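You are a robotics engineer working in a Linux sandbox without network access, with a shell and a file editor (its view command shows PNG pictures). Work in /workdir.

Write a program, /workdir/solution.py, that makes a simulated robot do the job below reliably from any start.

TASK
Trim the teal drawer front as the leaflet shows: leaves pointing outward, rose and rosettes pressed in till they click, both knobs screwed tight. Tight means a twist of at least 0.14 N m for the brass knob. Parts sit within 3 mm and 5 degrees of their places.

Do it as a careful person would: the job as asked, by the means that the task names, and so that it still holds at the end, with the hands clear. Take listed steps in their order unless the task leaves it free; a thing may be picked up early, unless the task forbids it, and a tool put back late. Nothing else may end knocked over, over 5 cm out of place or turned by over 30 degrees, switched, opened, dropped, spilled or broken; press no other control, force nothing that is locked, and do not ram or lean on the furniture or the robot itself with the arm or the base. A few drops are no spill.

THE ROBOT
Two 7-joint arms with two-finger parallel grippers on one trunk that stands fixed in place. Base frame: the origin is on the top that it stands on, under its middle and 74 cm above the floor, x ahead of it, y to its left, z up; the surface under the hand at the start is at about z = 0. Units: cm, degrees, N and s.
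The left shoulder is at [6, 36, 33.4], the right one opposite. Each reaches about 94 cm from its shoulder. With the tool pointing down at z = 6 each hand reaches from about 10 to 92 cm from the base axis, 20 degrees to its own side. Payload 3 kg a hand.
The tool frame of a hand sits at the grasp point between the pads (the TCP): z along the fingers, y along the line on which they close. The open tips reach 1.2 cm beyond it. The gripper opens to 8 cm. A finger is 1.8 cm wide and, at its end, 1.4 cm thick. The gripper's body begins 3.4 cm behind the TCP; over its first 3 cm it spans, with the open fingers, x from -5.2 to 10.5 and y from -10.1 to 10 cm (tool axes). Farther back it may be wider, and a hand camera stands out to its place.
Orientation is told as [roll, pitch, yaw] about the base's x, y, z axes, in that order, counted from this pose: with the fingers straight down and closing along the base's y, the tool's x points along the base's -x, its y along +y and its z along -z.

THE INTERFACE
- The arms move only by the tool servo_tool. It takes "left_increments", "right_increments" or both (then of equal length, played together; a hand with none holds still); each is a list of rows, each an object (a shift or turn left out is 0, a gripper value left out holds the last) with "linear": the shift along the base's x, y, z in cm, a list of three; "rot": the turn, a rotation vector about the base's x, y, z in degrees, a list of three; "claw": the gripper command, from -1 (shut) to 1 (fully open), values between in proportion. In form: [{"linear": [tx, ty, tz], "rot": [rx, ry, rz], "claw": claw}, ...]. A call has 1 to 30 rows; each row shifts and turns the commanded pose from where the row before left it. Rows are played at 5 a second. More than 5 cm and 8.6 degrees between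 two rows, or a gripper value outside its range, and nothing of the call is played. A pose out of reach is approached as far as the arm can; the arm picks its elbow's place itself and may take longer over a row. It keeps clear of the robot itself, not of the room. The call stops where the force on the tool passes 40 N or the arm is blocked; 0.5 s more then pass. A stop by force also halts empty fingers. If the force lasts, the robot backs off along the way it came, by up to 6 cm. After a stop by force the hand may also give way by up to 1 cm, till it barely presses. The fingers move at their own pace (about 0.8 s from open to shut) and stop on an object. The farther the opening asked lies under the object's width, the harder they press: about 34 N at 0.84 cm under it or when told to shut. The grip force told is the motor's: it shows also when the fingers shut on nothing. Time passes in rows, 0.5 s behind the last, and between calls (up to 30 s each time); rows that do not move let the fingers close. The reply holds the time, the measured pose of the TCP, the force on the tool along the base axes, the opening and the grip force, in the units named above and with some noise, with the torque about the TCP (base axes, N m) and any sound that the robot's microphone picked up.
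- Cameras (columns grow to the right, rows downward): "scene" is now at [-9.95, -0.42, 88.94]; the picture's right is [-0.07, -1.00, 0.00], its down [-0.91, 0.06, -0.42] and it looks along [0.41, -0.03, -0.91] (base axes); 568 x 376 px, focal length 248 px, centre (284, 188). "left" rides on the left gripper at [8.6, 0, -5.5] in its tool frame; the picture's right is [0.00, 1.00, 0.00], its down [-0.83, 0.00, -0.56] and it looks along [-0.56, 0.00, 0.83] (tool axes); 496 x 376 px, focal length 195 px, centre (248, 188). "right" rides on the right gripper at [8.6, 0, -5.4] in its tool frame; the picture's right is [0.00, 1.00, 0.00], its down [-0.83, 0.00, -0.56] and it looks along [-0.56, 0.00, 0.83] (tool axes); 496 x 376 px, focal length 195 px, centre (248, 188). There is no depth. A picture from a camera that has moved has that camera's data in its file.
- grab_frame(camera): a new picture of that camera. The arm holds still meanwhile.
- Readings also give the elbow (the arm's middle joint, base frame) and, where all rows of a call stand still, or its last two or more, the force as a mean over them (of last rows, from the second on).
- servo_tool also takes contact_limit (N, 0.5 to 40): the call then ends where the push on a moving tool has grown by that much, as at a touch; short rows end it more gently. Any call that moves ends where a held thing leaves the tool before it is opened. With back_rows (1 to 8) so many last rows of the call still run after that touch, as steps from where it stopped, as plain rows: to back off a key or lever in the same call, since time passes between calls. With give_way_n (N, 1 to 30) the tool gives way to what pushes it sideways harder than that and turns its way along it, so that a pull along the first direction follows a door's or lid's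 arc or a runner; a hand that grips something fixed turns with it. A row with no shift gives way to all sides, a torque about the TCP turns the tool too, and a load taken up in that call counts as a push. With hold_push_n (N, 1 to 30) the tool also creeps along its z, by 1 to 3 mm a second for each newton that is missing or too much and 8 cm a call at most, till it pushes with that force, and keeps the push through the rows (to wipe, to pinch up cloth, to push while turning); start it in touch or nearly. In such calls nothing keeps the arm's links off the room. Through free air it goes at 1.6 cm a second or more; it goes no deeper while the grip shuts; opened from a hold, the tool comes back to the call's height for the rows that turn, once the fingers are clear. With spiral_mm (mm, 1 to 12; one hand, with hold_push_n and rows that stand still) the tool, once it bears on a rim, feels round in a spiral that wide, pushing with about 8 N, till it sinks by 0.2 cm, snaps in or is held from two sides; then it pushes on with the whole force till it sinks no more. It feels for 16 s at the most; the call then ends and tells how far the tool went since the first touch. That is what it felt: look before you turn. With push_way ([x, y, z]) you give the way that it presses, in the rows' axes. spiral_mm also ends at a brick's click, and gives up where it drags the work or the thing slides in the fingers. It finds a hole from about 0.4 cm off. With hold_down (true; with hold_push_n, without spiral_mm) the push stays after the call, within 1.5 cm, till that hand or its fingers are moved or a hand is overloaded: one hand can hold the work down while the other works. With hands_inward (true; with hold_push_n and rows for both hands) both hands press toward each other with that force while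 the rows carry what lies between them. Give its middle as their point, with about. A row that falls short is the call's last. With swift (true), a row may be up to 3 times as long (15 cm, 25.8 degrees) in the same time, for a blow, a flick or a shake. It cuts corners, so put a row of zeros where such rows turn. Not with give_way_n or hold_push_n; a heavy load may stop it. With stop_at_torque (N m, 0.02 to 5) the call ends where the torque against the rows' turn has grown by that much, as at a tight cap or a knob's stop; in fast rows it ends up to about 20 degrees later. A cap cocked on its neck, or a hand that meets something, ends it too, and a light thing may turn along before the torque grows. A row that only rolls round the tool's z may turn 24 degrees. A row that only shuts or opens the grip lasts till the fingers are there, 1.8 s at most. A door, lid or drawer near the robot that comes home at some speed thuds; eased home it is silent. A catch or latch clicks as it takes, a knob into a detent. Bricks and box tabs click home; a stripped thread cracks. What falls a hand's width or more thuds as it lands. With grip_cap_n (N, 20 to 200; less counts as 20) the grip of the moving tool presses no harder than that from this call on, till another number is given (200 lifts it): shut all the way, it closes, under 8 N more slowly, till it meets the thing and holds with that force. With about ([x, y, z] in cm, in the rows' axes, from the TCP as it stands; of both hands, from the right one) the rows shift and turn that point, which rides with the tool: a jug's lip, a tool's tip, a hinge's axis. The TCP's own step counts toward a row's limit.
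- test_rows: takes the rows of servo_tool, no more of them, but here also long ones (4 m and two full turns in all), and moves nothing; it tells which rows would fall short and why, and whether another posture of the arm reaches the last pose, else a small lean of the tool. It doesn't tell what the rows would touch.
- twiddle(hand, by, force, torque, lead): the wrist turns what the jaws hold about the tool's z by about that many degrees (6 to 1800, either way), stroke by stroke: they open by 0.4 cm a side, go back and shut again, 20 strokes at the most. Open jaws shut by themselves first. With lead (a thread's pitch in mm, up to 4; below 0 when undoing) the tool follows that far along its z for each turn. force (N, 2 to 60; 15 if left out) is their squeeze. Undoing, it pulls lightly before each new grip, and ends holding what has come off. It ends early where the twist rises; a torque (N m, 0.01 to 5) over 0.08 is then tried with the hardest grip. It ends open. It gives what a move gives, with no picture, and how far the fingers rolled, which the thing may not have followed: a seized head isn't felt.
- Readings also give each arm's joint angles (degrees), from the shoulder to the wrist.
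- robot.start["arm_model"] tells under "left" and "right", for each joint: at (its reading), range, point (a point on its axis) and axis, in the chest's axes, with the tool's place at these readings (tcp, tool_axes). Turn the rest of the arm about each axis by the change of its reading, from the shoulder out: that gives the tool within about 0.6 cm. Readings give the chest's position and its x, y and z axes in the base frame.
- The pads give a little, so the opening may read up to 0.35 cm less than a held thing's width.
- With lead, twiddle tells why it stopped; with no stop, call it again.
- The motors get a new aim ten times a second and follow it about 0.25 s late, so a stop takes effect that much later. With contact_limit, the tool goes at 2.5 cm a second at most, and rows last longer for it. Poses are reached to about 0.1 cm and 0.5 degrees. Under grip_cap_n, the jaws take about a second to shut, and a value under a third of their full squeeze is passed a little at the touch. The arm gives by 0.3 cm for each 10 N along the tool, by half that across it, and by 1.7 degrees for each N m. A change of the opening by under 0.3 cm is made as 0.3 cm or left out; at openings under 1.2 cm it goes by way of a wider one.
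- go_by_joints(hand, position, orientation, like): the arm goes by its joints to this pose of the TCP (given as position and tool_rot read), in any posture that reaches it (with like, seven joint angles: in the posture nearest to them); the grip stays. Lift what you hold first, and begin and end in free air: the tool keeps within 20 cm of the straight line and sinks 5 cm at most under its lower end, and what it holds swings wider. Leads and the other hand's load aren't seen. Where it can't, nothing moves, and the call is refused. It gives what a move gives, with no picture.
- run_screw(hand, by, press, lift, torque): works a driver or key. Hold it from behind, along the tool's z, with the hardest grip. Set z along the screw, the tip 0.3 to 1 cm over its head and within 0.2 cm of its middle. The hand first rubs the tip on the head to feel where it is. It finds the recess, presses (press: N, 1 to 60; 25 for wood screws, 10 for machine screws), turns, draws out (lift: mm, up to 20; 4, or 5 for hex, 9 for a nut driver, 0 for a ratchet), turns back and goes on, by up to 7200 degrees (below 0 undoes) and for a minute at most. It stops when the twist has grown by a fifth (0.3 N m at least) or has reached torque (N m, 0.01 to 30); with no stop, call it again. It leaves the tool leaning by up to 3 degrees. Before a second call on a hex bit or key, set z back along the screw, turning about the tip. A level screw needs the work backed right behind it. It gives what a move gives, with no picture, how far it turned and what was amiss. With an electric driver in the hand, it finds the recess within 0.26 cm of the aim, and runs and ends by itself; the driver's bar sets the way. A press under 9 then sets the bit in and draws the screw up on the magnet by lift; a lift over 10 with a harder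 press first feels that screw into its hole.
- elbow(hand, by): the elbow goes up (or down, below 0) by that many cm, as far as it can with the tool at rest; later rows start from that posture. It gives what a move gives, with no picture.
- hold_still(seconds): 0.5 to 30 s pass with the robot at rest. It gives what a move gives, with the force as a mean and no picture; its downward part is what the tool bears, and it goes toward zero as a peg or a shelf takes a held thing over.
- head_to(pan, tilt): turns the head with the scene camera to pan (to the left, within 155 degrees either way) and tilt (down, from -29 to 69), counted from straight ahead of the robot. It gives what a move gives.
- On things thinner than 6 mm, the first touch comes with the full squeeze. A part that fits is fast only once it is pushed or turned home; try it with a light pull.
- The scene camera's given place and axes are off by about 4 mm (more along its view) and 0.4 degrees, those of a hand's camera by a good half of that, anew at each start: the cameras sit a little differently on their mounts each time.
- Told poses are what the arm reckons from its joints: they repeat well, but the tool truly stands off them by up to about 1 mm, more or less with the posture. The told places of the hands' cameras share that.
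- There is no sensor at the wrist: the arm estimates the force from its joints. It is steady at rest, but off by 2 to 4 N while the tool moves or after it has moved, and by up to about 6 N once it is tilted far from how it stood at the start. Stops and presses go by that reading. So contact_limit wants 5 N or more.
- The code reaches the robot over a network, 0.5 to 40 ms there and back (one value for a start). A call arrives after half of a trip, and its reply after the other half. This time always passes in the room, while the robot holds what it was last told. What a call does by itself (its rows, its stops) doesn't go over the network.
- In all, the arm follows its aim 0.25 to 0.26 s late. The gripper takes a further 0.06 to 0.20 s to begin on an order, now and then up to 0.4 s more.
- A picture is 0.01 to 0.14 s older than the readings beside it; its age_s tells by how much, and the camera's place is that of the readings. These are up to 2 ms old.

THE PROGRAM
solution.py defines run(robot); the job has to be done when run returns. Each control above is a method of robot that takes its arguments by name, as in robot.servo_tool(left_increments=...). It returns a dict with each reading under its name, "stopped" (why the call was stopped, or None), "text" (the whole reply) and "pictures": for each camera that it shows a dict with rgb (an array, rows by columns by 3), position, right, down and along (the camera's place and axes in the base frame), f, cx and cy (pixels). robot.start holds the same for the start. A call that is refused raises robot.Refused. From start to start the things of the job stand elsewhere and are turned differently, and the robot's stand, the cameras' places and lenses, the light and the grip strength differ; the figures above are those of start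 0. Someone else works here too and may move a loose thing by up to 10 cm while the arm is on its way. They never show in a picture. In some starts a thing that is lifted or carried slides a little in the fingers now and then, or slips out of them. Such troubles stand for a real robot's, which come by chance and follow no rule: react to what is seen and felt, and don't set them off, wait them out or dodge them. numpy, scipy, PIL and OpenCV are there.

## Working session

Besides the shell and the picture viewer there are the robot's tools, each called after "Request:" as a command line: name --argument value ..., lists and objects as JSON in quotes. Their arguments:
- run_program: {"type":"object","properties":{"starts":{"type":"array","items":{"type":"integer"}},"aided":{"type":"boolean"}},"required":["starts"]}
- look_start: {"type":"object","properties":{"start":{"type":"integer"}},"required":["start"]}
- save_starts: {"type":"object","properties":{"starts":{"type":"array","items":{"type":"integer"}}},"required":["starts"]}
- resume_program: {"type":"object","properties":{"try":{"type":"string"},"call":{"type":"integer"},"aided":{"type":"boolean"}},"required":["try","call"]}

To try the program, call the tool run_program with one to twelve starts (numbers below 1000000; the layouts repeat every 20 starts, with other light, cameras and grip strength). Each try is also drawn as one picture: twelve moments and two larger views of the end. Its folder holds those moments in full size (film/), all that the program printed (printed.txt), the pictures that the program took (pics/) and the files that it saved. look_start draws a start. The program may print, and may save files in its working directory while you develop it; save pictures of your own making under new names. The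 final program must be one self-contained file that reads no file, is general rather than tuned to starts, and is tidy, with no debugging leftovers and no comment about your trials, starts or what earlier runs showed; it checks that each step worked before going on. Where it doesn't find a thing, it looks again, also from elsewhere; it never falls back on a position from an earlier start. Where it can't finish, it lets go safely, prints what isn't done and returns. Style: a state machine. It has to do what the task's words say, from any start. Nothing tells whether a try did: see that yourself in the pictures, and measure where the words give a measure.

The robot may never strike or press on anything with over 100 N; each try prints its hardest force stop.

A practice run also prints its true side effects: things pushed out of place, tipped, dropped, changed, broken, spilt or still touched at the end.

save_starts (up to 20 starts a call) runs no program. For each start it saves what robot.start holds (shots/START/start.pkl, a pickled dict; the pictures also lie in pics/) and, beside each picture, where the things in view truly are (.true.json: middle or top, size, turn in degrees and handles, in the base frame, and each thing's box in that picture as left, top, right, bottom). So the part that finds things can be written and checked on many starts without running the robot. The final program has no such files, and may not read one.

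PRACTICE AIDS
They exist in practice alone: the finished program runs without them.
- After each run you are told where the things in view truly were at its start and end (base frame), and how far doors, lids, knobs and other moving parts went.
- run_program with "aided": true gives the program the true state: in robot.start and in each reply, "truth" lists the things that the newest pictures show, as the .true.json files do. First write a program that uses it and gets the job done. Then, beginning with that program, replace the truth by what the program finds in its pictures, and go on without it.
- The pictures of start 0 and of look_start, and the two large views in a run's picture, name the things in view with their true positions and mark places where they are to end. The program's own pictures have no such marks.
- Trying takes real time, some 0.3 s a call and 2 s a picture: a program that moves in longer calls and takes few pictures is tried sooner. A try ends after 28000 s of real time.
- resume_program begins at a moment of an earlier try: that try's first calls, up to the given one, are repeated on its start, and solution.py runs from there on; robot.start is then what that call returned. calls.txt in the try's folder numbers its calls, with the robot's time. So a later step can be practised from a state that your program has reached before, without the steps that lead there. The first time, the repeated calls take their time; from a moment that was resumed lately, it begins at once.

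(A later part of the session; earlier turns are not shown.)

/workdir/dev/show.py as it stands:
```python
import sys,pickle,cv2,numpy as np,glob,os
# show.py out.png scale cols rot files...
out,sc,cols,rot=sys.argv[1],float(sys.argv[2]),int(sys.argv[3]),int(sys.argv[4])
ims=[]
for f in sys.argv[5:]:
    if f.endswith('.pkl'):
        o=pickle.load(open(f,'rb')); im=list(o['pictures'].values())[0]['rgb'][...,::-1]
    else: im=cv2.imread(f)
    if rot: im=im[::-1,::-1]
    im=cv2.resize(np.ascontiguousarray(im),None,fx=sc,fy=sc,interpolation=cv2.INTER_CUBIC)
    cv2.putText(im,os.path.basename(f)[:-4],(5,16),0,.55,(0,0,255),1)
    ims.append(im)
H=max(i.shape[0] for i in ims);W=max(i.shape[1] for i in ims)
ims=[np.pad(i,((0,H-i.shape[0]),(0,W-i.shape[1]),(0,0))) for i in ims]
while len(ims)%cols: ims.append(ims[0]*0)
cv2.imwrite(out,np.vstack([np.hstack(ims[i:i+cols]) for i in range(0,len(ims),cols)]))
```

View /workdir/v/a.png

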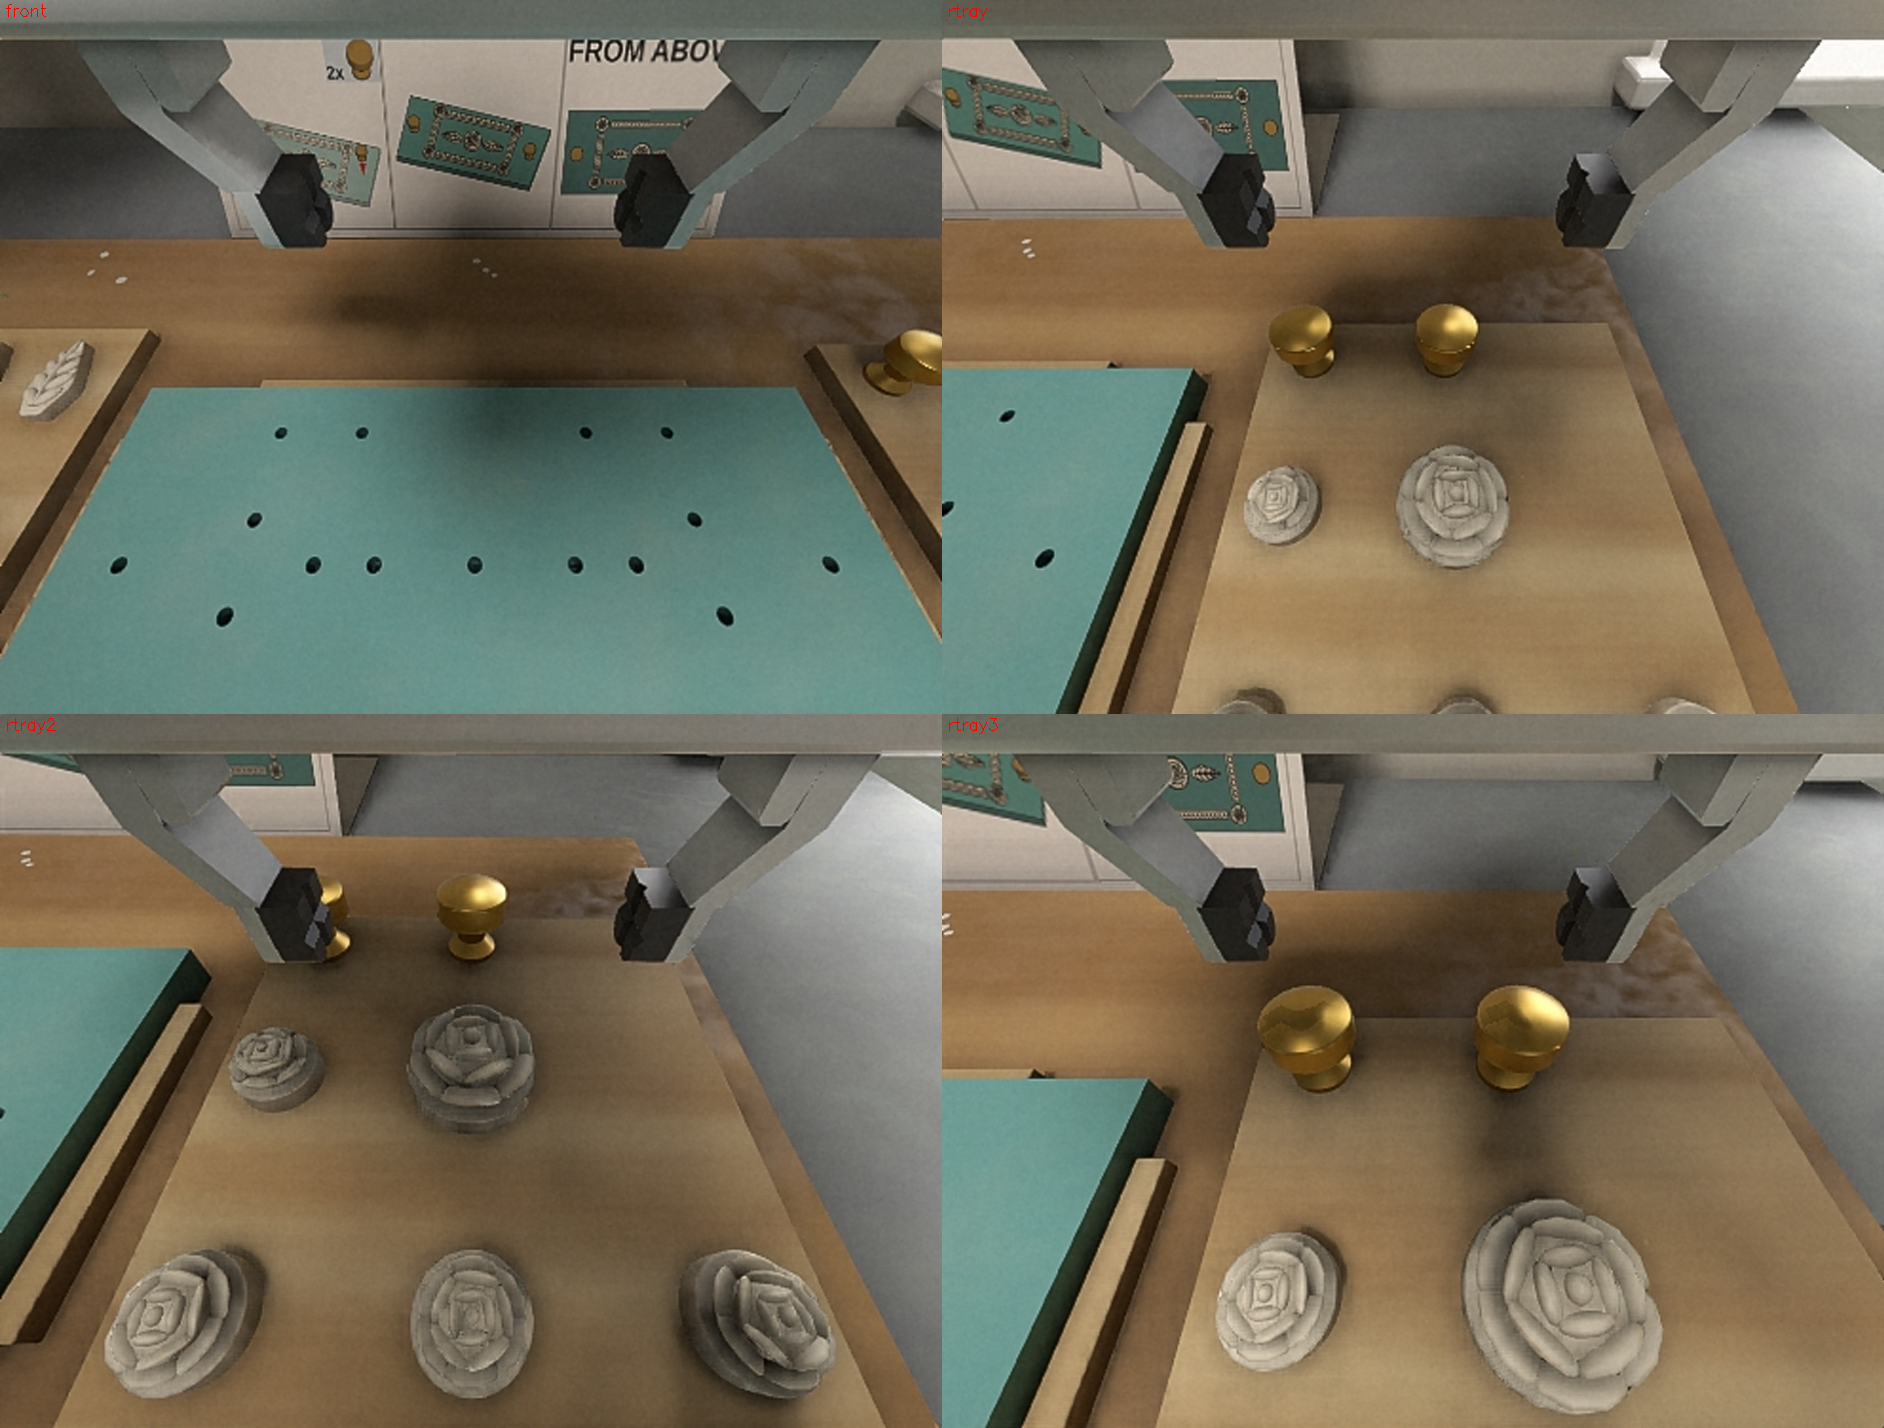

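View /workdir/v/b.png

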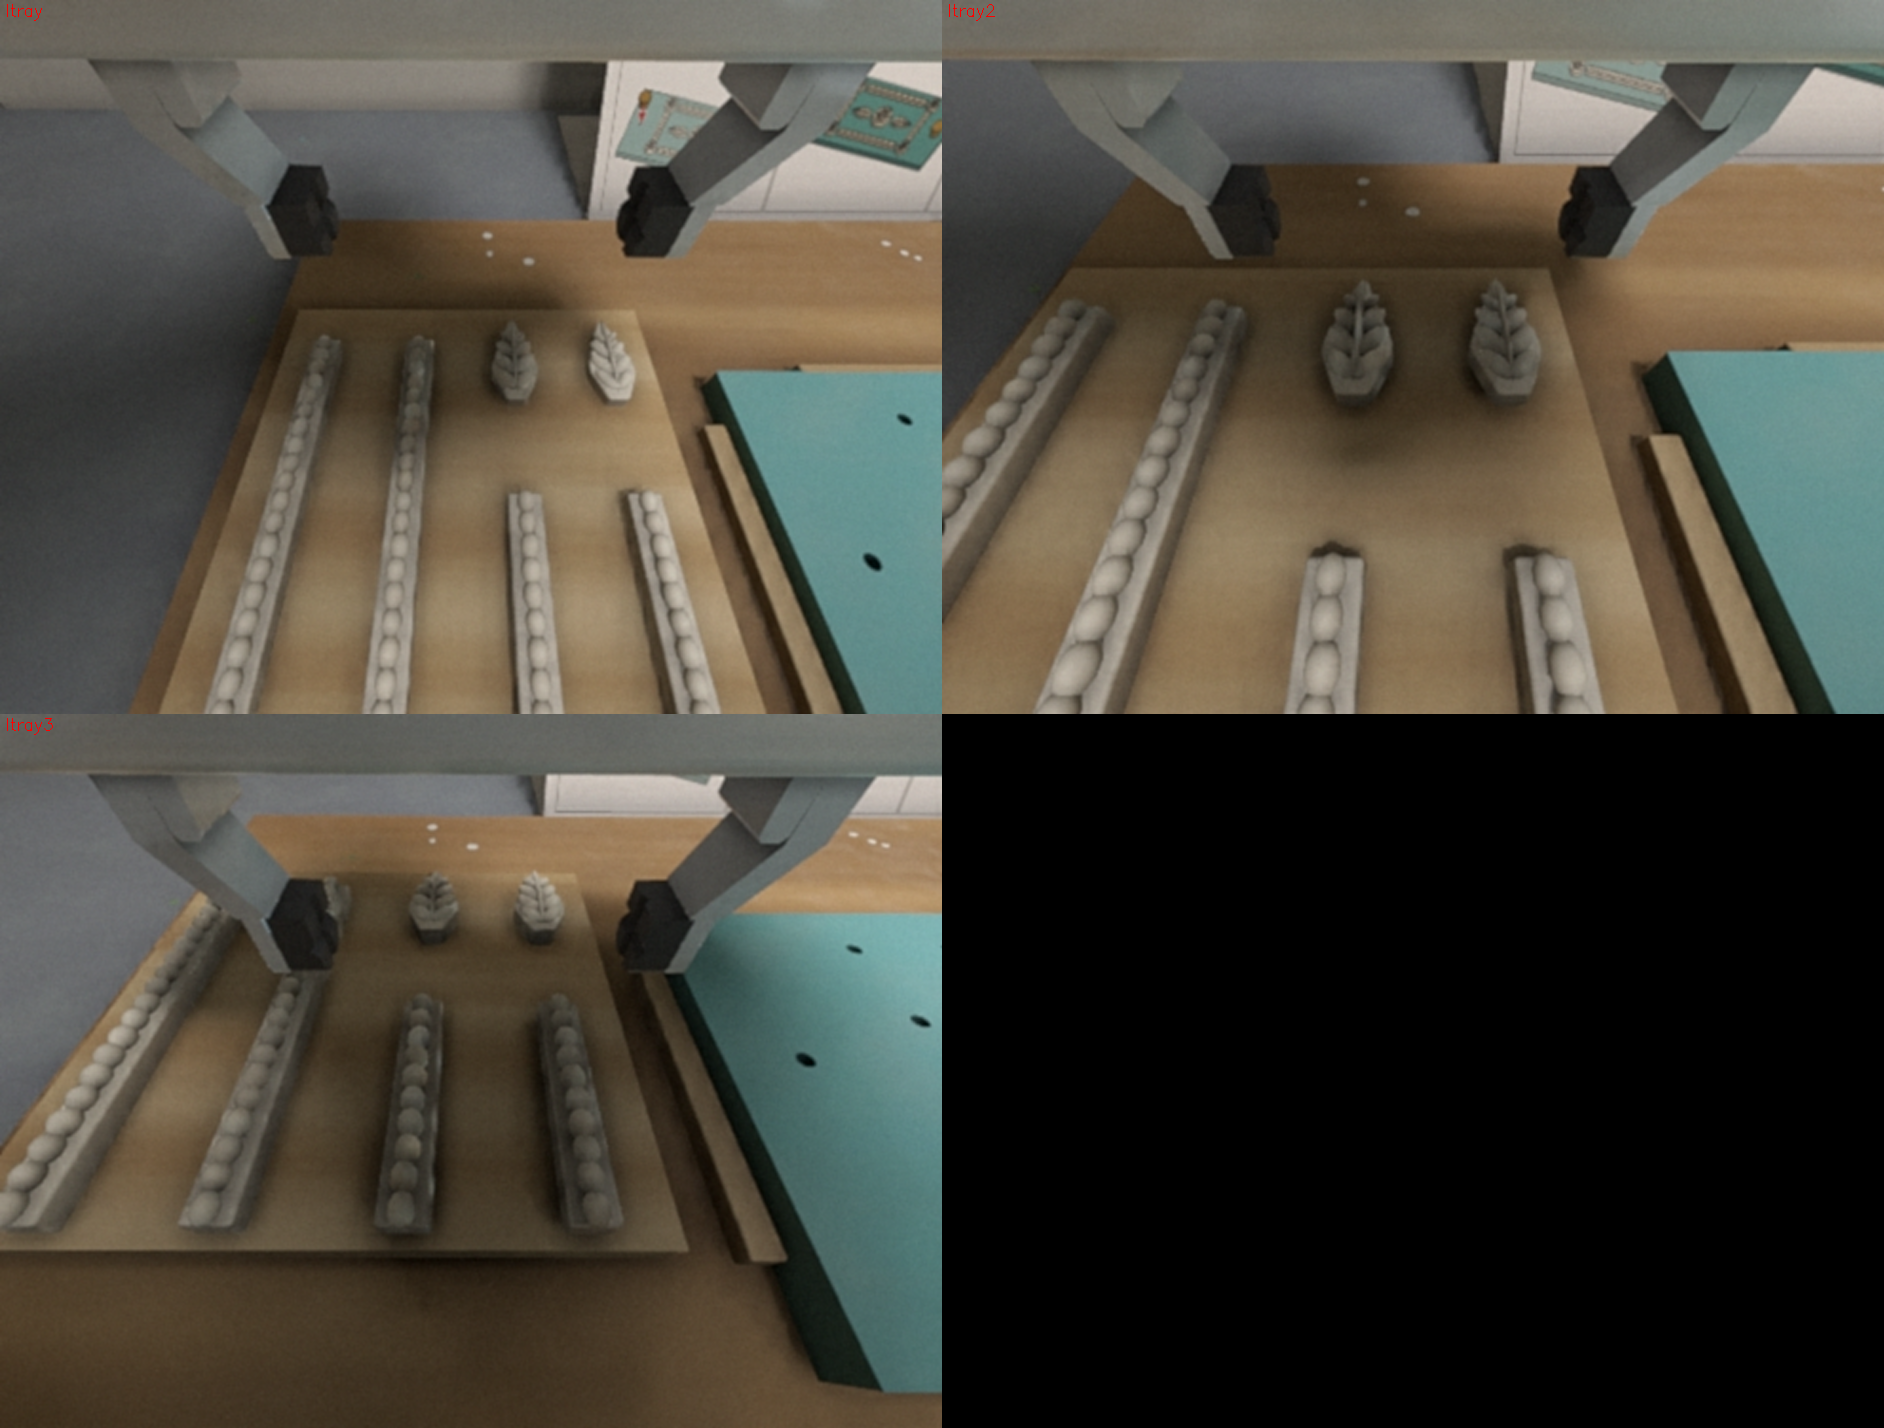

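View /workdir/v/c.png

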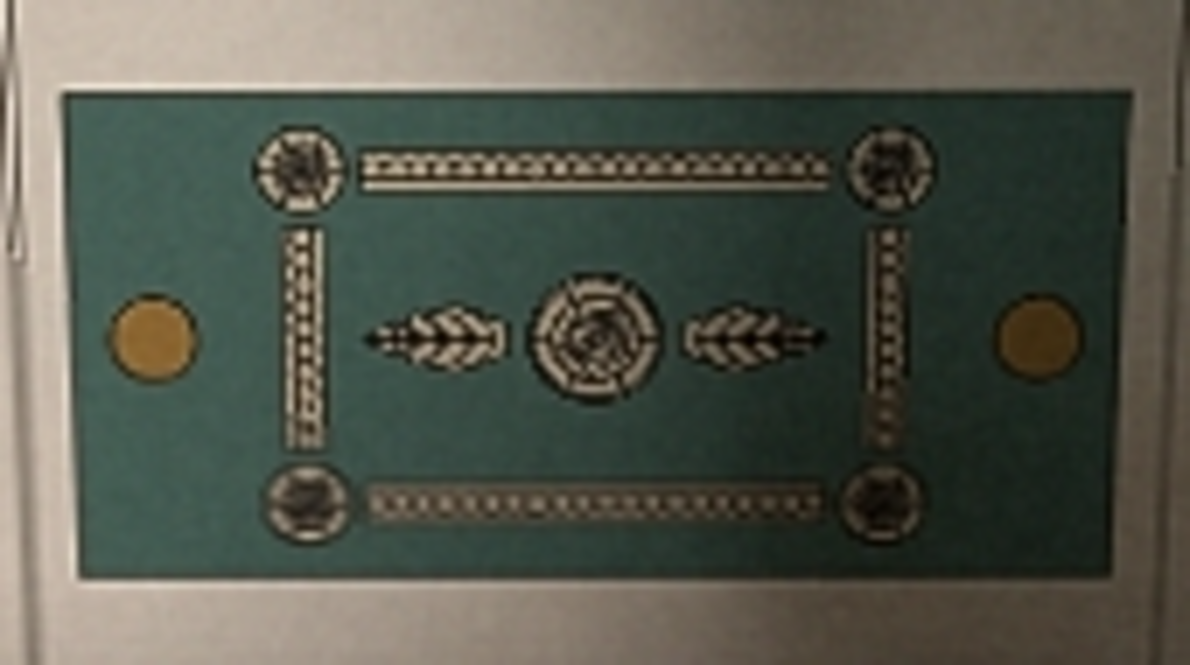

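```bash
cd /workdir; cat > dev/kin.py <<'EOF'
import numpy as np, pickle
from scipy.spatial.transform import Rotation as Rot
from scipy.optimize import least_squares
R0=np.diag([-1.,1.,-1.])
def rot_of(rpy): return Rot.from_euler('xyz',rpy,degrees=True).as_matrix()@R0
class Arm:
    def __init__(s,m,chest=np.array([0,0,33.4])):
        s.at=np.array(m['at']);s.rng=np.array(m['range']);s.pt=np.array(m['point'])+chest;s.ax=np.array(m['axis']);s.ax/=np.linalg.norm(s.ax,axis=1)[:,None]
        s.tcp=np.array(m['tcp'])+chest;s.R=np.array(m['tool_axes']).T
    def fk(s,q):
        R=np.eye(3);t=np.zeros(3);P=[];A=[]
        Rs=Rot.from_rotvec(s.ax*np.radians(np.array(q)-s.at)[:,None]).as_matrix()
        for i in range(7):
            P.append(R@s.pt[i]+t);A.append(R@s.ax[i])
            t=t+R@(s.pt[i]-Rs[i]@s.pt[i]);R=R@Rs[i]
        return R@s.tcp+t,R@s.R,np.array(P),np.array(A)
    def ik(s,p,R,q0,margin=3):
        def f(q):
            a,b,_,_=s.fk(q); return np.r_[a-p,20*Rot.from_matrix(b@R.T).as_rotvec(),1e-4*(q-q0)]
        r=least_squares(f,np.clip(q0,s.rng[:,0]+margin+.1,s.rng[:,1]-margin-.1),bounds=(s.rng[:,0]+margin,s.rng[:,1]-margin),max_nfev=60)
        return r.x,np.linalg.norm(r.fun[:6])
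EOF
python3 -c "
import pickle,cv2,numpy as np,sys
sys.path.insert(0,'dev')
from kin import *
o=pickle.load(open('runs/003_start7/front.pkl','rb'));p=o['pictures']['right']
print(o.keys()); print(o['truth'] if 'truth' in o else '')
g=p['rgb'][...,1].astype(np.float32)
bg=cv2.medianBlur(p['rgb'][...,1],21).astype(np.float32)
m=(g<0.55*bg).astype(np.uint8);m[172:]=0
n,l,st,c=cv2.connectedComponentsWithStats(m)
for i in range(1,n):
    if 15<st[i,4]<100:
        d=p['along']+p['right']*(c[i,0]+.5-p['cx'])/p['f']+p['down']*(c[i,1]+.5-p['cy'])/p['f']
        t=(3.3-p['position'][2])/d[2]
        A=st[i,4]*t**2/p['f']**2/abs(d[2])
        print(np.round(p['position']+t*d-[31,-2.5,0],2),st[i,4],'dia',round(2*np.sqrt(A/np.pi),3))
s=pickle.load(open('shots/7/start.pkl','rb'))
A=Arm(s['arm_model']['left']); print(A.fk([132.7, 30.3, -85.7, 168.6, 75.5, 31.2, -25.3]))
"
```

```text
dict_keys(['stopped', 'text', 'taken', 'truth', 'pictures'])
[{'name': 'long beaded moulding', 'centre': [33.5, 36.0, 3.0], 'size': [16.0, 1.4, 2.2], 'yaw': 0.0, 'tilt': 0, 'foot_top_z': [1.9, 4.1]}, {'name': 'long beaded moulding', 'centre': [33.5, 31.0, 3.0], 'size': [16.0, 1.4, 2.2], 'yaw': 0.0, 'tilt': 0, 'foot_top_z': [1.9, 4.1]}, {'name': 'short beaded moulding', 'centre': [29.5, 26.0, 3.0], 'size': [8.0, 1.4, 2.2], 'yaw': 0.0, 'tilt': 0, 'foot_top_z': [1.9, 4.1]}, {'name': 'short beaded moulding', 'centre': [29.5, 21.0, 3.0], 'size': [8.0, 1.4, 2.2], 'yaw': 0.0, 'tilt': 0, 'foot_top_z': [1.9, 4.1]}, {'name': 'cast leaf', 'centre': [40.3, 26.0, 2.9], 'size': [4.9, 2.3, 2.0], 'yaw': 0.0, 'tilt': 0, 'foot_top_z': [1.9, 3.9]}, {'name': 'cast leaf', 'centre': [40.3, 21.0, 2.9], 'size': [4.9, 2.3, 2.0], 'yaw': 0.0, 'tilt': 0, 'foot_top_z': [1.9, 3.9]}, {'name': 'small cast rosette', 'centre': [25.5, -26.5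, 3.3], 'size': [3.0, 3.0, 2.7], 'yaw': -90.0, 'tilt': 0, 'foot_top_z': [1.9, 4.6]}, {'name': 'small cast rosette', 'centre': [25.5, -33.5, 3.3], 'size': [3.0, 3.0, 2.7], 'yaw': -90.0, 'tilt': 0, 'foot_top_z': [1.9, 4.6]}, {'name': 'small cast rosette', 'centre': [25.5, -40.5, 3.3], 'size': [3.0, 3.0, 2.7], 'yaw': -90.0, 'tilt': 0, 'foot_top_z': [1.9, 4.6]}, {'name': 'small cast rosette', 'centre': [33.0, -26.5, 3.3], 'size': [3.0, 3.0, 2.7], 'yaw': -90.0, 'tilt': 0, 'foot_top_z': [1.9, 4.6]}, {'name': 'large cast rose', 'centre': [33.0, -33.5, 3.6], 'size': [4.6, 4.6, 3.4], 'yaw': -90.0, 'tilt': 0, 'foot_top_z': [1.9, 5.3]}, {'name': 'brass knob', 'centre': [40.5, -26.5, 3.9], 'size': [3.0, 3.0, 4.2], 'yaw': -90.0, 'tilt': 0, 'foot_top_z': [1.8, 6.0]}, {'name': 'brass knob', 'centre': [40.5, -33.5, 3.9], 'size': [3.0, 3.0, 4.2], 'yaw': -90.0, 'tilt': 0, 'foot_top_z': [1.8, 6.0]}, {'name': 'trim carrying board', 'centre': [37.5, -2.5, 1.4], 'size': [86.0, 35.0, 2.7], 'yaw': -90.0, 'tilt': 0, 'foot_top_z': [0.0, 2.7]}, {'name': 'drawer front', 'centre': [31.0, -2.5, 2.4], 'size': [36.0, 17.4, 1.8], 'yaw': -90.0, 'tilt': 0, 'foot_top_z': [1.5, 3.3]}, {'name': 'drawer front leaflet', 'centre': [66.0, -2.5, 13.3], 'size': [42.0, 19.3, 26.5], 'yaw': -90.0, 'tilt': 0, 'foot_top_z': [0.0, 26.5]}]
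[ -1.8  -10.22   3.3 ] 61 dia 0.607
[-1.87  9.84  3.3 ] 66 dia 0.632
[  0.03 -15.43   3.3 ] 50 dia 0.607
[ 0.01 -7.1   3.3 ] 53 dia 0.626
[-0.02 -4.5   3.3 ] 53 dia 0.625
[-0.03 -0.19  3.3 ] 54 dia 0.631
[-0.04  4.13  3.3 ] 52 dia 0.62
[-0.05  6.74  3.3 ] 55 dia 0.637
[-0.08 15.06  3.3 ] 50 dia 0.608
[  1.81 -10.2    3.3 ] 42 dia 0.611
[1.75 9.85 3.3 ] 42 dia 0.611
[  5.14 -19.8    3.3 ] 34 dia 0.642
[  6.02 -10.17   3.3 ] 28 dia 0.607
[ 6.02 -5.96  3.3 ] 28 dia 0.608
[5.96 5.65 3.3 ] 28 dia 0.607
[5.95 9.86 3.3 ] 28 dia 0.608
[ 6.79 19.04  3.3 ] 33 dia 0.685
[  8.44 -23.08   3.3 ] 19 dia 0.553
(array([32.03339143, 24.05077529,  8.01208955]), array([[-0.99999135, -0.00105026,  0.00410215],
       [-0.00105727,  0.99999798, -0.00170692],
       [-0.00410035, -0.00171124, -0.99999045]]), array([[ 6.        , 36.        , 33.4       ],
       [ 6.        , 36.        , 33.4       ],
       [-4.81175029, 24.28763257, 60.68930019],
       [ 0.88110085, 18.31611943, 60.38356063],
       [23.99669314, 20.31597364, 28.69227829],
       [23.99669314, 20.31597364, 28.69227829],
       [31.99036992, 24.06784236, 18.01198744]]), array([[ 0.        ,  0.        , -1.        ],
       [ 0.73492672, -0.67814653,  0.        ],
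       [ 0.34206673,  0.37078626, -0.86342799],
       [ 0.63901403,  0.58187793,  0.50306972],
       [-0.47153732, -0.22042311,  0.85385374],
       [-0.42834028,  0.90361153, -0.00328698],
       [-0.00410215,  0.00170692,  0.99999013]]))
```

```bash
cd /workdir; cat > dev/t1.py <<'EOF'
import sys; sys.path.insert(0,'dev')
from kin import *
np.set_printoptions(precision=0,suppress=True,linewidth=150)
s=pickle.load(open('shots/7/start.pkl','rb'))
rng=np.random.default_rng(0)
for h,p in [('right',(20.5,-33.5,4.5)),('right',(20.5,-45.5,4.5)),('right',(20.5,-21.5,4.5)),('right',(28,-33.5,4.5)),('left',(24.5,31,4.5)),('left',(20.5,-40.5,4.5)),('left',(20.5,-45.5,4.5))]:
    A=Arm(s['arm_model'][h]); sols=[]
    for k in range(60):
        q0=rng.uniform(A.rng[:,0],A.rng[:,1]); q0[3]=160 if k%2 else 80
        q,e=A.ik(np.array(p),rot_of([0,0,0]),q0)
        if e<.01: sols.append(q)
    print(h,p,len(sols))
    sols.sort(key=lambda q:-A.fk(q)[2][3][2])
    for q in sols[:6]:
        P=A.fk(q)[2]; print('   ',q,'elbow',P[3],'wrist',P[4])
EOF
python3 dev/t1.py
```

```text
right (20.5, -33.5, 4.5) 21
    [  25.    8.    3.  171.  148.   -1. -120.] elbow [ 17. -30.  63.] wrist [ 25. -26.  25.]
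    [  25.    8.    3.  171.  148.   -1. -120.] elbow [ 17. -30.  63.] wrist [ 25. -26.  25.]
    [  25.    8.    3.  171.  148.   -1. -120.] elbow [ 17. -30.  63.] wrist [ 25. -26.  25.]
    [  25.    8.    3.  171.  148.   -1. -120.] elbow [ 17. -30.  63.] wrist [ 25. -26.  25.]
    [  25.    8.    3.  171.  148.   -1. -120.] elbow [ 17. -30.  63.] wrist [ 25. -26.  25.]
    [  25.    8.    3.  171.  148.   -1. -120.] elbow [ 17. -30.  63.] wrist [ 25. -26.  25.]
right (20.5, -45.5, 4.5) 23
    [ -50.    8.   -6.  171. -129.   -1.   72.] elbow [ 13. -46.  63.] wrist [ 18. -54.  25.]
    [ -50.    8.   -6.  171. -129.   -1.   72.] elbow [ 13. -46.  63.] wrist [ 18. -54.  25.]
    [ -50.    8.   -6.  171. -129.   -1.   72.] elbow [ 13. -46.  63.] wrist [ 18. -54.  25.]
    [ -50.    8.   -6.  171. -129.   -1.   72.] elbow [ 13. -46.  63.] wrist [ 18. -54.  25.]
    [ -50.    8.   -6.  171. -129.   -1.   72.] elbow [ 13. -46.  63.] wrist [ 18. -54.  25.]
    [ -50.    8.   -6.  171. -129.   -1.   72.] elbow [ 13. -46.  63.] wrist [ 18. -54.  25.]
right (20.5, -21.5, 4.5) 24
    [ 52.   9.  16. 171. 107.  -2. -39.] elbow [ 12. -25.  63.] wrist [ 14. -16.  25.]
    [ 52.   9.  16. 171. 107.  -2. -39.] elbow [ 12. -25.  63.] wrist [ 14. -16.  25.]
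    [ 52.   9.  16. 171. 107.  -2. -39.] elbow [ 12. -25.  63.] wrist [ 14. -16.  25.]
    [ 52.   9.  16. 171. 107.  -2. -39.] elbow [ 12. -25.  63.] wrist [ 14. -16.  25.]
    [ 52.   9.  16. 171. 107.  -2. -39.] elbow [ 12. -25.  63.] wrist [ 14. -16.  25.]
    [ 50.   9.  18. 171. 108.  -3. -40.] elbow [ 12. -25.  63.] wrist [ 14. -16.  25.]
right (28, -33.5, 4.5) 27
    [ 27.  11. -41. 171. -94.  -7.  80.] elbow [ 19. -35.  63.] wrist [ 27. -42.  25.]
    [ 27.  11. -41. 171. -94.  -7.  80.] elbow [ 19. -35.  63.] wrist [ 27. -42.  25.]
    [ 27.  11. -41. 171. -94.  -7.  80.] elbow [ 19. -35.  63.] wrist [ 27. -42.  25.]
    [ 27.  11. -41. 171. -94.  -7.  80.] elbow [ 19. -35.  63.] wrist [ 27. -42.  25.]
    [-14.  11.  41. 171.  94.  -7. -68.] elbow [ 19. -34.  63.] wrist [ 25. -25.  25.]
    [-14.  11.  41. 171.  94.  -7. -68.] elbow [ 19. -34.  63.] wrist [ 25. -25.  25.]
left (24.5, 31, 4.5) 27
    [   2.    8.  -10.  171. -116.   -2.  108.] elbow [19. 37. 63.] wrist [27. 39. 25.]
    [   2.    8.  -10.  171. -116.   -2.  108.] elbow [19. 37. 63.] wrist [27. 39. 25.]
    [   2.    8.  -10.  171. -116.   -2.  108.] elbow [19. 37. 63.] wrist [27. 39. 25.]
    [ 28.   8.  10. 171. 116.  -2. -78.] elbow [16. 29. 63.] wrist [23. 22. 25.]
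    [ 28.   8.  10. 171. 116.  -2. -78.] elbow [16. 29. 63.] wrist [23. 22. 25.]
    [ 28.   8.  10. 171. 116.  -2. -78.] elbow [16. 29. 63.] wrist [23. 22. 25.]
left (20.5, -40.5, 4.5) 30
    [81. 66. -2. 57.  2. 58. 78.] elbow [12.  4. 39.] wrist [ 19. -32.  25.]
    [76. 66.  5. 56. -6. 58. 81.] elbow [13.  5. 39.] wrist [ 19. -32.  25.]
    [75. 66.  7. 56. -8. 58. 82.] elbow [13.  5. 39.] wrist [ 19. -32.  25.]
    [ 85.  66. -10.  56.  11.  58.  75.] elbow [10.  4. 39.] wrist [ 18. -32.  25.]
    [ 85.  66. -10.  56.  11.  58.  75.] elbow [10.  4. 39.] wrist [ 18. -32.  25.]
    [ 85.  66. -11.  56.  12.  58.  75.] elbow [10.  4. 39.] wrist [ 18. -32.  25.]
left (20.5, -45.5, 4.5) 0
```

```bash
cd /workdir; cat > dev/base.py <<'EOF'
import numpy as np, cv2, pickle
from scipy.spatial.transform import Rotation as Rot
R0=np.diag([-1.,1.,-1.])
def rot_of(rpy): return Rot.from_euler('xyz',rpy,degrees=True).as_matrix()@R0
def claw_of(g): return float(np.clip(g/4-1,-1,1))
class B:
    def __init__(s,robot):
        s.r=robot; s.last=robot.start; s.n=0
    def call(s,name,**k):
        o=getattr(s.r,name)(**k)
        if 'left_position' in o: s.last=o
        return o
    def rep(s,h,tag,o):
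        extra=[l for l in o['text'].split('\n') if not l.startswith(('left','right','chest','head','clock'))]
        print(h[0],tag,'->',o[h+'_position'],o[h+'_tool_rot'],'F',o[h+'_contact_force'],'g',o[h+'_finger_gap'],o[h+'_finger_force'],[round(a) for a in o[h+'_joint angles']],extra or '')
    def pose(s,h): return np.array(s.last[h+'_position']),rot_of(s.last[h+'_tool_rot'])
    def go(s,h,p,rpy=(0,0,0),gap=None,step=4.0,quiet=False,**k):
        p0,Ra=s.pose(h); d=np.array(p,float)-p0
        w=Rot.from_matrix(rot_of(rpy)@Ra.T).as_rotvec(degrees=True)
        n=max(1,int(np.ceil(max(np.linalg.norm(d)/step,np.linalg.norm(w)/8))))
        row={'linear':list(d/n),'rot':list(w/n)}
        if gap is not None: row['claw']=claw_of(gap)
        rows=[row]*n
        while rows:
            o=s.call('servo_tool',**{h+'_increments':rows[:30]},**k); rows=rows[30:]
            if o['stopped']: break
        if not quiet: s.rep(h,'go %s %s'%(np.round(p,2),rpy),o)
        return o
    def fine(s,h,p,rpy=(0,0,0),gap=None):
        s.go(h,p,rpy,gap,quiet=True); return s.go(h,p,rpy)
    def grip(s,h,gap,**k):
        o=s.call('servo_tool',**{h+'_increments':[{'claw':claw_of(gap)}]},**k); s.rep(h,'grip %s'%gap,o); return o
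    def shot(s,c,name):
        o=s.call('grab_frame',camera=c)
        p=o['pictures'][c]
        pickle.dump(dict(o,last=s.last),open(name+'.pkl','wb'))
        return p
EOF
cat dev/base.py > solution.py; cat >> solution.py <<'EOF'
def run(robot):
    b=B(robot)
    b.go('left',[50,30,25])
    b.go('right',[45,-20,20])
    for g in [8,4.6,3,1.4,0]:
        b.fine('right',[34,-2.5,7],gap=g); b.grip('right',g); b.shot('right','gap%d'%(g*10))
        o=b.go('right',[34,-2.5,3.5],step=.15,contact_limit=6)
        o=b.call('hold_still',seconds=.5); b.rep('right','still',o)
    b.go('right',[34,-2.5,12])
    # side views of the right fingers by the left camera
    b.go('right',[42,-8,22],[0,0,90],gap=3)
    b.go('left',[42,16,26],[0,0,-90])
    b.go('left',[42,4,24],[-56,0,-90] if False else tuple(Rot.from_matrix((Rot.from_euler('z',-90,degrees=True)*Rot.from_euler('y',-56,degrees=True)).as_matrix()).as_euler('xyz',degrees=True)))
    for g in [4.6,3,1.4,0]:
        b.grip('right',g); b.shot('left','side%d'%(g*10))
    b.go('left',[42,20,26],[0,0,-90])
    b.go('left',[45,30,20])
    b.go('right',[42,-25,14],gap=5)
    for p in [(28,-33.5),(20.5,-26.5),(20.5,-33.5),(20.5,-40.5),(20.5,-45.5)]:
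        b.go('right',[p[0],p[1],12]); b.go('right',[p[0],p[1],8]); b.go('right',[p[0],p[1],12]); b.go('right',[40,-25,14])
EOF
```

```text
(no output)
```

Request:
run_program --starts '[7]' --aided true

```text
start 7: the program ran to its end; ended at 84 s after 67 calls; force stops 0; side effects: none; picture: runs/004_start7/film.png
truly, at the start (base frame, cm): long beaded moulding middle [33.5, 36.0, 3.0], turned 0.0 degrees; long beaded moulding middle [33.5, 31.0, 3.0], turned 0.0 degrees; short beaded moulding middle [29.5, 26.0, 3.0], turned 0.0 degrees; short beaded moulding middle [29.5, 21.0, 3.0], turned 0.0 degrees; cast leaf middle [40.3, 26.0, 2.9], turned 0.0 degrees; cast leaf middle [40.3, 21.0, 2.9], turned 0.0 degrees; small cast rosette middle [25.5, -26.5, 3.3], turned -90.0 degrees; small cast rosette middle [25.5, -33.5, 3.3], turned -90.0 degrees; small cast rosette middle [25.5, -40.5, 3.3], turned -90.0 degrees; small cast rosette middle [33.0, -26.5, 3.3], turned -90.0 degrees; large cast rose middle [33.0, -33.5, 3.6], turned -90.0 degrees; brass knob middle [40.5, -26.5, 3.9], turned -90.0 degrees; brass knob middle [40.5, -33.5, 3.9], turned -90.0 degrees; drawer front leaflet middle [66.0, -2.5, 13.3], turned -90.0 degrees; trim carrying board middle [37.5, -2.5, 1.4], turned -90.0 degrees; drawer front middle [31.0, -2.5, 2.4], turned -90.0 degrees
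truly, at the end (base frame, cm): long beaded moulding middle [33.5, 36.0, 3.0], turned 0.0 degrees; long beaded moulding middle [33.5, 31.0, 3.0], turned 0.0 degrees; short beaded moulding middle [29.5, 26.0, 3.0], turned 0.0 degrees; short beaded moulding middle [29.5, 21.0, 3.0], turned 0.0 degrees; cast leaf middle [40.3, 26.0, 2.9], turned 0.0 degrees; cast leaf middle [40.3, 21.0, 2.9], turned 0.0 degrees; small cast rosette middle [25.5, -26.5, 3.3], turned -90.0 degrees; small cast rosette middle [25.5, -33.5, 3.3], turned -90.0 degrees; small cast rosette middle [25.5, -40.5, 3.3], turned -90.0 degrees; small cast rosette middle [33.0, -26.5, 3.3], turned -90.0 degrees; large cast rose middle [33.0, -33.5, 3.6], turned -90.0 degrees; brass knob middle [40.5, -26.5, 3.9], turned -90.0 degrees; brass knob middle [40.5, -33.5, 3.9], turned -90.0 degrees; drawer front middle [31.0, -2.5, 2.4], turned -90.0 degrees; trim carrying board middle [37.5, -2.5, 1.4], turned -90.0 degrees; drawer front leaflet middle [66.0, -2.5, 13.3], turned -90.0 degrees
1.19, 12.48] [0.1, -0.1, 0.1] F [0.0, 0.0, -1.7] g 4.99 0.1 [-45, -67, 84, 174, 81, 67, -38] 
r go [ 40 -25  14] (0, 0, 0) -> [31.73, -31.19, 12.48] [0.1, -0.1, 0.1] F [-0.1, -0.1, -1.9] g 4.99 0.1 [-45, -67, 84, 174, 81, 67, -38] 
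r go [ 20.5 -26.5  12. ] (0, 0, 0) -> [31.73, -31.19, 12.48] [0.1, -0.1, 0.1] F [-0.1, 0.0, -1.7] g 4.99 0.1 [-45, -67, 84, 174, 81, 67, -38] 
r go [ 20.5 -26.5   8. ] (0, 0, 0) -> [31.73, -31.19, 12.48] [0.1, -0.1, 0.1] F [-0.1, -0.1, -1.8] g 4.99 0.0 [-45, -67, 84, 174, 81, 67, -38] 
r go [ 20.5 -26.5  12. ] (0, 0, 0) -> [31.73, -31.19, 12.48] [0.1, -0.1, 0.1] F [-0.1, 0.0, -1.7] g 4.99 0.1 [-45, -67, 84, 174, 81, 67, -38] 
r go [ 40 -25  14] (0, 0, 0) -> [31.73, -31.19, 12.48] [0.1, -0.1, 0.1] F [0.0, 0.0, -1.8] g 4.99 0.0 [-45, -67, 84, 174, 81, 67, -38] 
r go [ 20.5 -33.5  12. ] (0, 0, 0) -> [31.73, -31.19, 12.48] [0.1, -0.1, 0.1] F [0.0, 0.1, -1.6] g 4.99 0.1 [-45, -67, 84, 174, 81, 67, -38] 
r go [ 20.5 -33.5   8. ] (0, 0, 0) -> [31.73, -31.19, 12.48] [0.1, -0.1, 0.1] F [-0.2, -0.2, -1.7] g 4.99 0.0 [-45, -67, 84, 174, 81, 67, -38] 
r go [ 20.5 -33.5  12. ] (0, 0, 0) -> [31.73, -31.19, 12.48] [0.1, -0.1, 0.1] F [-0.1, -0.1, -1.6] g 4.99 0.0 [-45, -67, 84, 174, 81, 67, -38] 
r go [ 40 -25  14] (0, 0, 0) -> [31.73, -31.19, 12.48] [0.1, -0.1, 0.1] F [-0.1, -0.1, -1.7] g 4.99 0.1 [-45, -67, 84, 174, 81, 67, -38] 
r go [ 20.5 -40.5  12. ] (0, 0, 0) -> [31.73, -31.19, 12.48] [0.1, -0.1, 0.1] F [0.0, -0.1, -1.7] g 4.99 0.0 [-45, -67, 84, 174, 81, 67, -38] 
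r go [ 20.5 -40.5   8. ] (0, 0, 0) -> [31.73, -31.19, 12.48] [0.1, -0.1, 0.1] F [-0.1, -0.1, -1.7] g 4.99 0.1 [-45, -67, 84, 174, 81, 67, -38] 
r go [ 20.5 -40.5  12. ] (0, 0, 0) -> [31.73, -31.19, 12.48] [0.1, -0.1, 0.1] F [-0.1, 0.0, -1.7] g 4.99 0.0 [-45, -67, 84, 174, 81, 67, -38] 
r go [ 40 -25  14] (0, 0, 0) -> [31.73, -31.19, 12.48] [0.1, -0.1, 0.1] F [-0.1, -0.2, -1.7] g 4.99 0.1 [-45, -67, 84, 174, 81, 67, -38] 
r go [ 20.5 -45.5  12. ] (0, 0, 0) -> [31.73, -31.19, 12.48] [0.1, -0.1, 0.1] F [0.1, 0.0, -1.8] g 4.99 0.0 [-45, -67, 84, 174, 81, 67, -38] 
r go [ 20.5 -45.5   8. ] (0, 0, 0) -> [31.73, -31.19, 12.48] [0.1, -0.1, 0.1] F [-0.1, -0.1, -1.6] g 4.99 0.0 [-45, -67, 84, 174, 81, 67, -38] 
r go [ 20.5 -45.5  12. ] (0, 0, 0) -> [31.73, -31.19, 12.48] [0.1, -0.1, 0.1] F [0.0, -0.1, -1.6] g 4.99 0.0 [-45, -67, 84, 174, 81, 67, -38] 
r go [ 40 -25  14] (0, 0, 0) -> [31.73, -31.19, 12.48] [0.1, -0.1, 0.1] F [0.0, -0.1, -1.7] g 4.99 0.0 [-45, -67, 84, 174, 81, 67, -38]
```

```bash
cd /workdir; d=runs/004_start7; grep -v "^r go \[ *20.5" $d/printed.txt | cut -c1-330 | head -48; python3 dev/show.py v/a.png 1.2 3 1 $d/gap{46,30,14}.pkl $d/side{46,14,0}.pkl
```

```text
l go [50 30 25] (0, 0, 0) -> [49.97, 30.06, 24.97] [-0.1, -0.2, 0.0] F [0.3, -0.5, 0.9] g 8.0 0.1 [9, -11, -2, 145, 0, 46, 8] 
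r go [ 45 -20  20] (0, 0, 0) -> [45.01, -20.01, 19.97] [-0.2, 0.0, 0.0] F [-0.9, 0.1, 0.0] g 8.0 0.0 [9, -9, 14, 151, 3, 38, 20] 
r go [34.  -2.5  7. ] (0, 0, 0) -> [34.06, -2.5, 7.01] [0.2, 0.0, -0.1] F [-0.8, -0.3, -0.4] g 8.0 0.0 [27, 15, 20, 148, -17, 18, 62] 
r grip 8 -> [34.06, -2.52, 7.01] [0.1, 0.0, -0.1] F [-0.9, -0.3, -0.7] g 8.0 0.0 [27, 15, 20, 148, -17, 18, 62] 
r go [34.  -2.5  3.5] (0, 0, 0) -> [34.04, -2.47, 4.53] [0.1, 0.0, -0.1] F [-0.4, 0.8, 0.9] g 8.0 0.0 [30, 20, 16, 147, -21, 15, 66] ["stopped in row 18 (right hand): the force on the tool changed by as much as was asked; the commanded pose now lies on the row's line, as far along as the tool got"]
r still -> [34.04, -2.48, 4.53] [0.1, 0.0, -0.1] F [-0.2, 0.7, 0.9] g 8.0 0.1 [30, 20, 16, 147, -21, 15, 66] 
r go [34.  -2.5  7. ] (0, 0, 0) -> [34.07, -2.46, 7.06] [0.1, 0.1, -0.2] F [-1.4, -1.4, -0.5] g 4.6 0.0 [27, 15, 20, 148, -17, 18, 62] 
r grip 4.6 -> [34.06, -2.47, 7.05] [0.1, 0.1, -0.2] F [-1.3, -1.3, -0.6] g 4.6 0.0 [27, 15, 20, 148, -17, 18, 62] 
r go [34.  -2.5  3.5] (0, 0, 0) -> [34.03, -2.49, 4.53] [0.0, 0.1, -0.2] F [-0.1, -0.3, 0.8] g 4.6 0.0 [30, 20, 16, 147, -21, 15, 66] ["stopped in row 20 (right hand): the force on the tool changed by as much as was asked; the commanded pose now lies on the row's line, as far along as the tool got"]
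r still -> [34.03, -2.49, 4.53] [0.0, 0.1, -0.2] F [0.2, -0.3, 0.6] g 4.6 0.2 [30, 20, 16, 147, -21, 15, 66] 
r go [34.  -2.5  7. ] (0, 0, 0) -> [34.01, -2.48, 6.99] [0.0, -0.3, -0.1] F [-0.4, -2.3, -2.0] g 3.0 0.0 [28, 15, 19, 148, -18, 18, 63] 
r grip 3 -> [34.0, -2.48, 6.97] [0.0, -0.2, -0.1] F [-0.4, -2.2, -2.1] g 3.0 0.1 [28, 15, 19, 148, -17, 18, 63] 
r go [34.  -2.5  3.5] (0, 0, 0) -> [33.99, -2.46, 4.53] [0.0, -0.2, -0.1] F [0.6, -1.3, 0.1] g 3.0 0.1 [31, 20, 15, 147, -22, 14, 66] ["stopped in row 20 (right hand): the force on the tool changed by as much as was asked; the commanded pose now lies on the row's line, as far along as the tool got"]
r still -> [33.99, -2.46, 4.53] [0.0, -0.2, -0.1] F [0.4, -1.2, 0.0] g 3.0 0.0 [31, 20, 15, 147, -22, 14, 66] 
r go [34.  -2.5  7. ] (0, 0, 0) -> [33.98, -2.45, 7.05] [0.0, -0.2, -0.1] F [-1.9, -1.1, -1.0] g 1.4 0.0 [28, 15, 20, 148, -17, 18, 63] 
r grip 1.4 -> [33.99, -2.47, 7.05] [0.0, -0.2, -0.1] F [-1.9, -1.2, -0.9] g 1.4 0.0 [27, 15, 20, 148, -17, 18, 63] 
r go [34.  -2.5  3.5] (0, 0, 0) -> [33.99, -2.43, 4.53] [0.0, -0.2, 0.0] F [-0.5, -1.4, -0.5] g 1.4 0.0 [31, 20, 15, 147, -22, 15, 66] ["stopped in row 19 (right hand): the force on the tool changed by as much as was asked; the commanded pose now lies on the row's line, as far along as the tool got"]
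r still -> [34.0, -2.43, 4.53] [0.0, -0.2, -0.1] F [-0.2, -1.4, -0.9] g 1.4 0.1 [31, 20, 15, 147, -22, 15, 66] 
r go [34.  -2.5  7. ] (0, 0, 0) -> [33.95, -2.46, 7.07] [0.0, -0.2, 0.0] F [0.0, 0.0, -1.2] g 0.0 33.2 [27, 15, 20, 148, -17, 18, 63] 
r grip 0 -> [33.97, -2.47, 7.07] [0.0, -0.2, 0.0] F [0.1, 0.1, -1.4] g 0.0 33.8 [27, 15, 20, 148, -17, 18, 63] 
r go [34.  -2.5  3.5] (0, 0, 0) -> [33.96, -2.48, 4.54] [-0.1, -0.2, 0.0] F [0.4, -1.1, 1.1] g 0.0 33.8 [30, 20, 16, 147, -22, 15, 66] ["stopped in row 19 (right hand): the force on the tool changed by as much as was asked; the commanded pose now lies on the row's line, as far along as the tool got"]
r still -> [33.96, -2.48, 4.54] [0.0, -0.2, 0.0] F [0.1, -0.9, 0.9] g 0.0 33.2 [30, 20, 16, 147, -22, 15, 66] 
r go [34.  -2.5 12. ] (0, 0, 0) -> [34.0, -2.52, 11.98] [0.1, 0.2, -0.1] F [-0.9, -1.2, -2.4] g 0.0 33.5 [22, 6, 27, 150, -6, 25, 54] 
r go [42 -8 22] [0, 0, 90] -> [42.04, -8.01, 22.0] [0.0, 0.2, 90.2] F [-0.2, 0.7, -1.4] g 3.0 0.1 [17, -6, 21, 144, 3, 42, -55] 
l go [42 16 26] [0, 0, -90] -> [41.97, 15.99, 26.04] [0.0, 0.0, -90.1] F [1.9, 1.6, -0.6] g 8.0 0.1 [29, -18, 0, 149, 0, 49, -61] 
l go [42  4 24] (np.float64(6.3611093629270335e-15), np.float64(-56.00000000000001), np.float64(-90.0)) -> [42.03, 3.95, 24.09] [-0.1, -56.0, -90.0] F [0.7, 5.5, -0.6] g 8.0 0.0 [53, -7, -21, 149, 89, 43, -132] 
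r grip 4.6 -> [42.05, -8.03, 21.93] [0.0, 0.3, 90.0] F [1.5, -0.6, -0.6] g 4.6 0.1 [17, -6, 21, 144, 3, 42, -54] 
r grip 3 -> [42.05, -8.03, 21.93] [0.0, 0.3, 90.0] F [1.6, -0.6, -0.5] g 3.0 0.0 [17, -6, 21, 144, 3, 42, -54] 
r grip 1.4 -> [42.05, -8.03, 21.92] [0.0, 0.3, 90.0] F [1.4, -0.6, -0.7] g 1.4 0.2 [17, -6, 21, 144, 3, 42, -54] 
r grip 0 -> [42.05, -8.03, 21.92] [0.0, 0.3, 90.0] F [1.4, -0.5, -0.5] g 0.0 34.1 [17, -6, 21, 144, 3, 42, -54] 
l go [42 20 26] [0, 0, -90] -> [41.97, 19.97, 25.98] [0.0, -0.2, -90.1] F [2.6, -0.7, 0.4] g 8.0 0.0 [26, -21, -2, 152, -1, 49, -66] 
l go [45 30 20] (0, 0, 0) -> [45.04, 30.08, 19.99] [0.0, 0.3, 0.1] F [1.5, 1.2, 1.6] g 8.0 0.0 [6, -13, 3, 156, 1, 38, 8] 
r go [ 42 -25  14] (0, 0, 0) -> [42.03, -24.99, 14.04] [0.1, -0.1, -0.1] F [0.1, -0.3, -0.9] g 4.99 0.0 [1, -7, 17, 161, 5, 26, 14] 
r go [ 28.  -33.5  12. ] (0, 0, 0) -> [31.69, -31.2, 12.48] [0.2, -0.3, 0.1] F [0.1, -0.1, -1.8] g 4.99 0.1 [-45, -67, 84, 174, 82, 67, -38] 
r go [ 28.  -33.5   8. ] (0, 0, 0) -> [31.73, -31.19, 12.48] [0.1, -0.1, 0.1] F [0.0, 0.0, -1.7] g 4.99 0.2 [-45, -67, 84, 174, 81, 67, -38] 
r go [ 28.  -33.5  12. ] (0, 0, 0) -> [31.73, -31.19, 12.48] [0.1, -0.1, 0.1] F [0.0, 0.0, -1.7] g 4.99 0.1 [-45, -67, 84, 174, 81, 67, -38] 
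r go [ 40 -25  14] (0, 0, 0) -> [31.73, -31.19, 12.48] [0.1, -0.1, 0.1] F [-0.1, -0.1, -1.9] g 4.99 0.1 [-45, -67, 84, 174, 81, 67, -38] 
r go [ 40 -25  14] (0, 0, 0) -> [31.73, -31.19, 12.48] [0.1, -0.1, 0.1] F [0.0, 0.0, -1.8] g 4.99 0.0 [-45, -67, 84, 174, 81, 67, -38] 
r go [ 40 -25  14] (0, 0, 0) -> [31.73, -31.19, 12.48] [0.1, -0.1, 0.1] F [-0.1, -0.1, -1.7] g 4.99 0.1 [-45, -67, 84, 174, 81, 67, -38] 
r go [ 40 -25  14] (0, 0, 0) -> [31.73, -31.19, 12.48] [0.1, -0.1, 0.1] F [-0.1, -0.2, -1.7] g 4.99 0.1 [-45, -67, 84, 174, 81, 67, -38] 
r go [ 40 -25  14] (0, 0, 0) -> [31.73, -31.19, 12.48] [0.1, -0.1, 0.1] F [0.0, -0.1, -1.7] g 4.99 0.0 [-45, -67, 84, 174, 81, 67, -38] 
```

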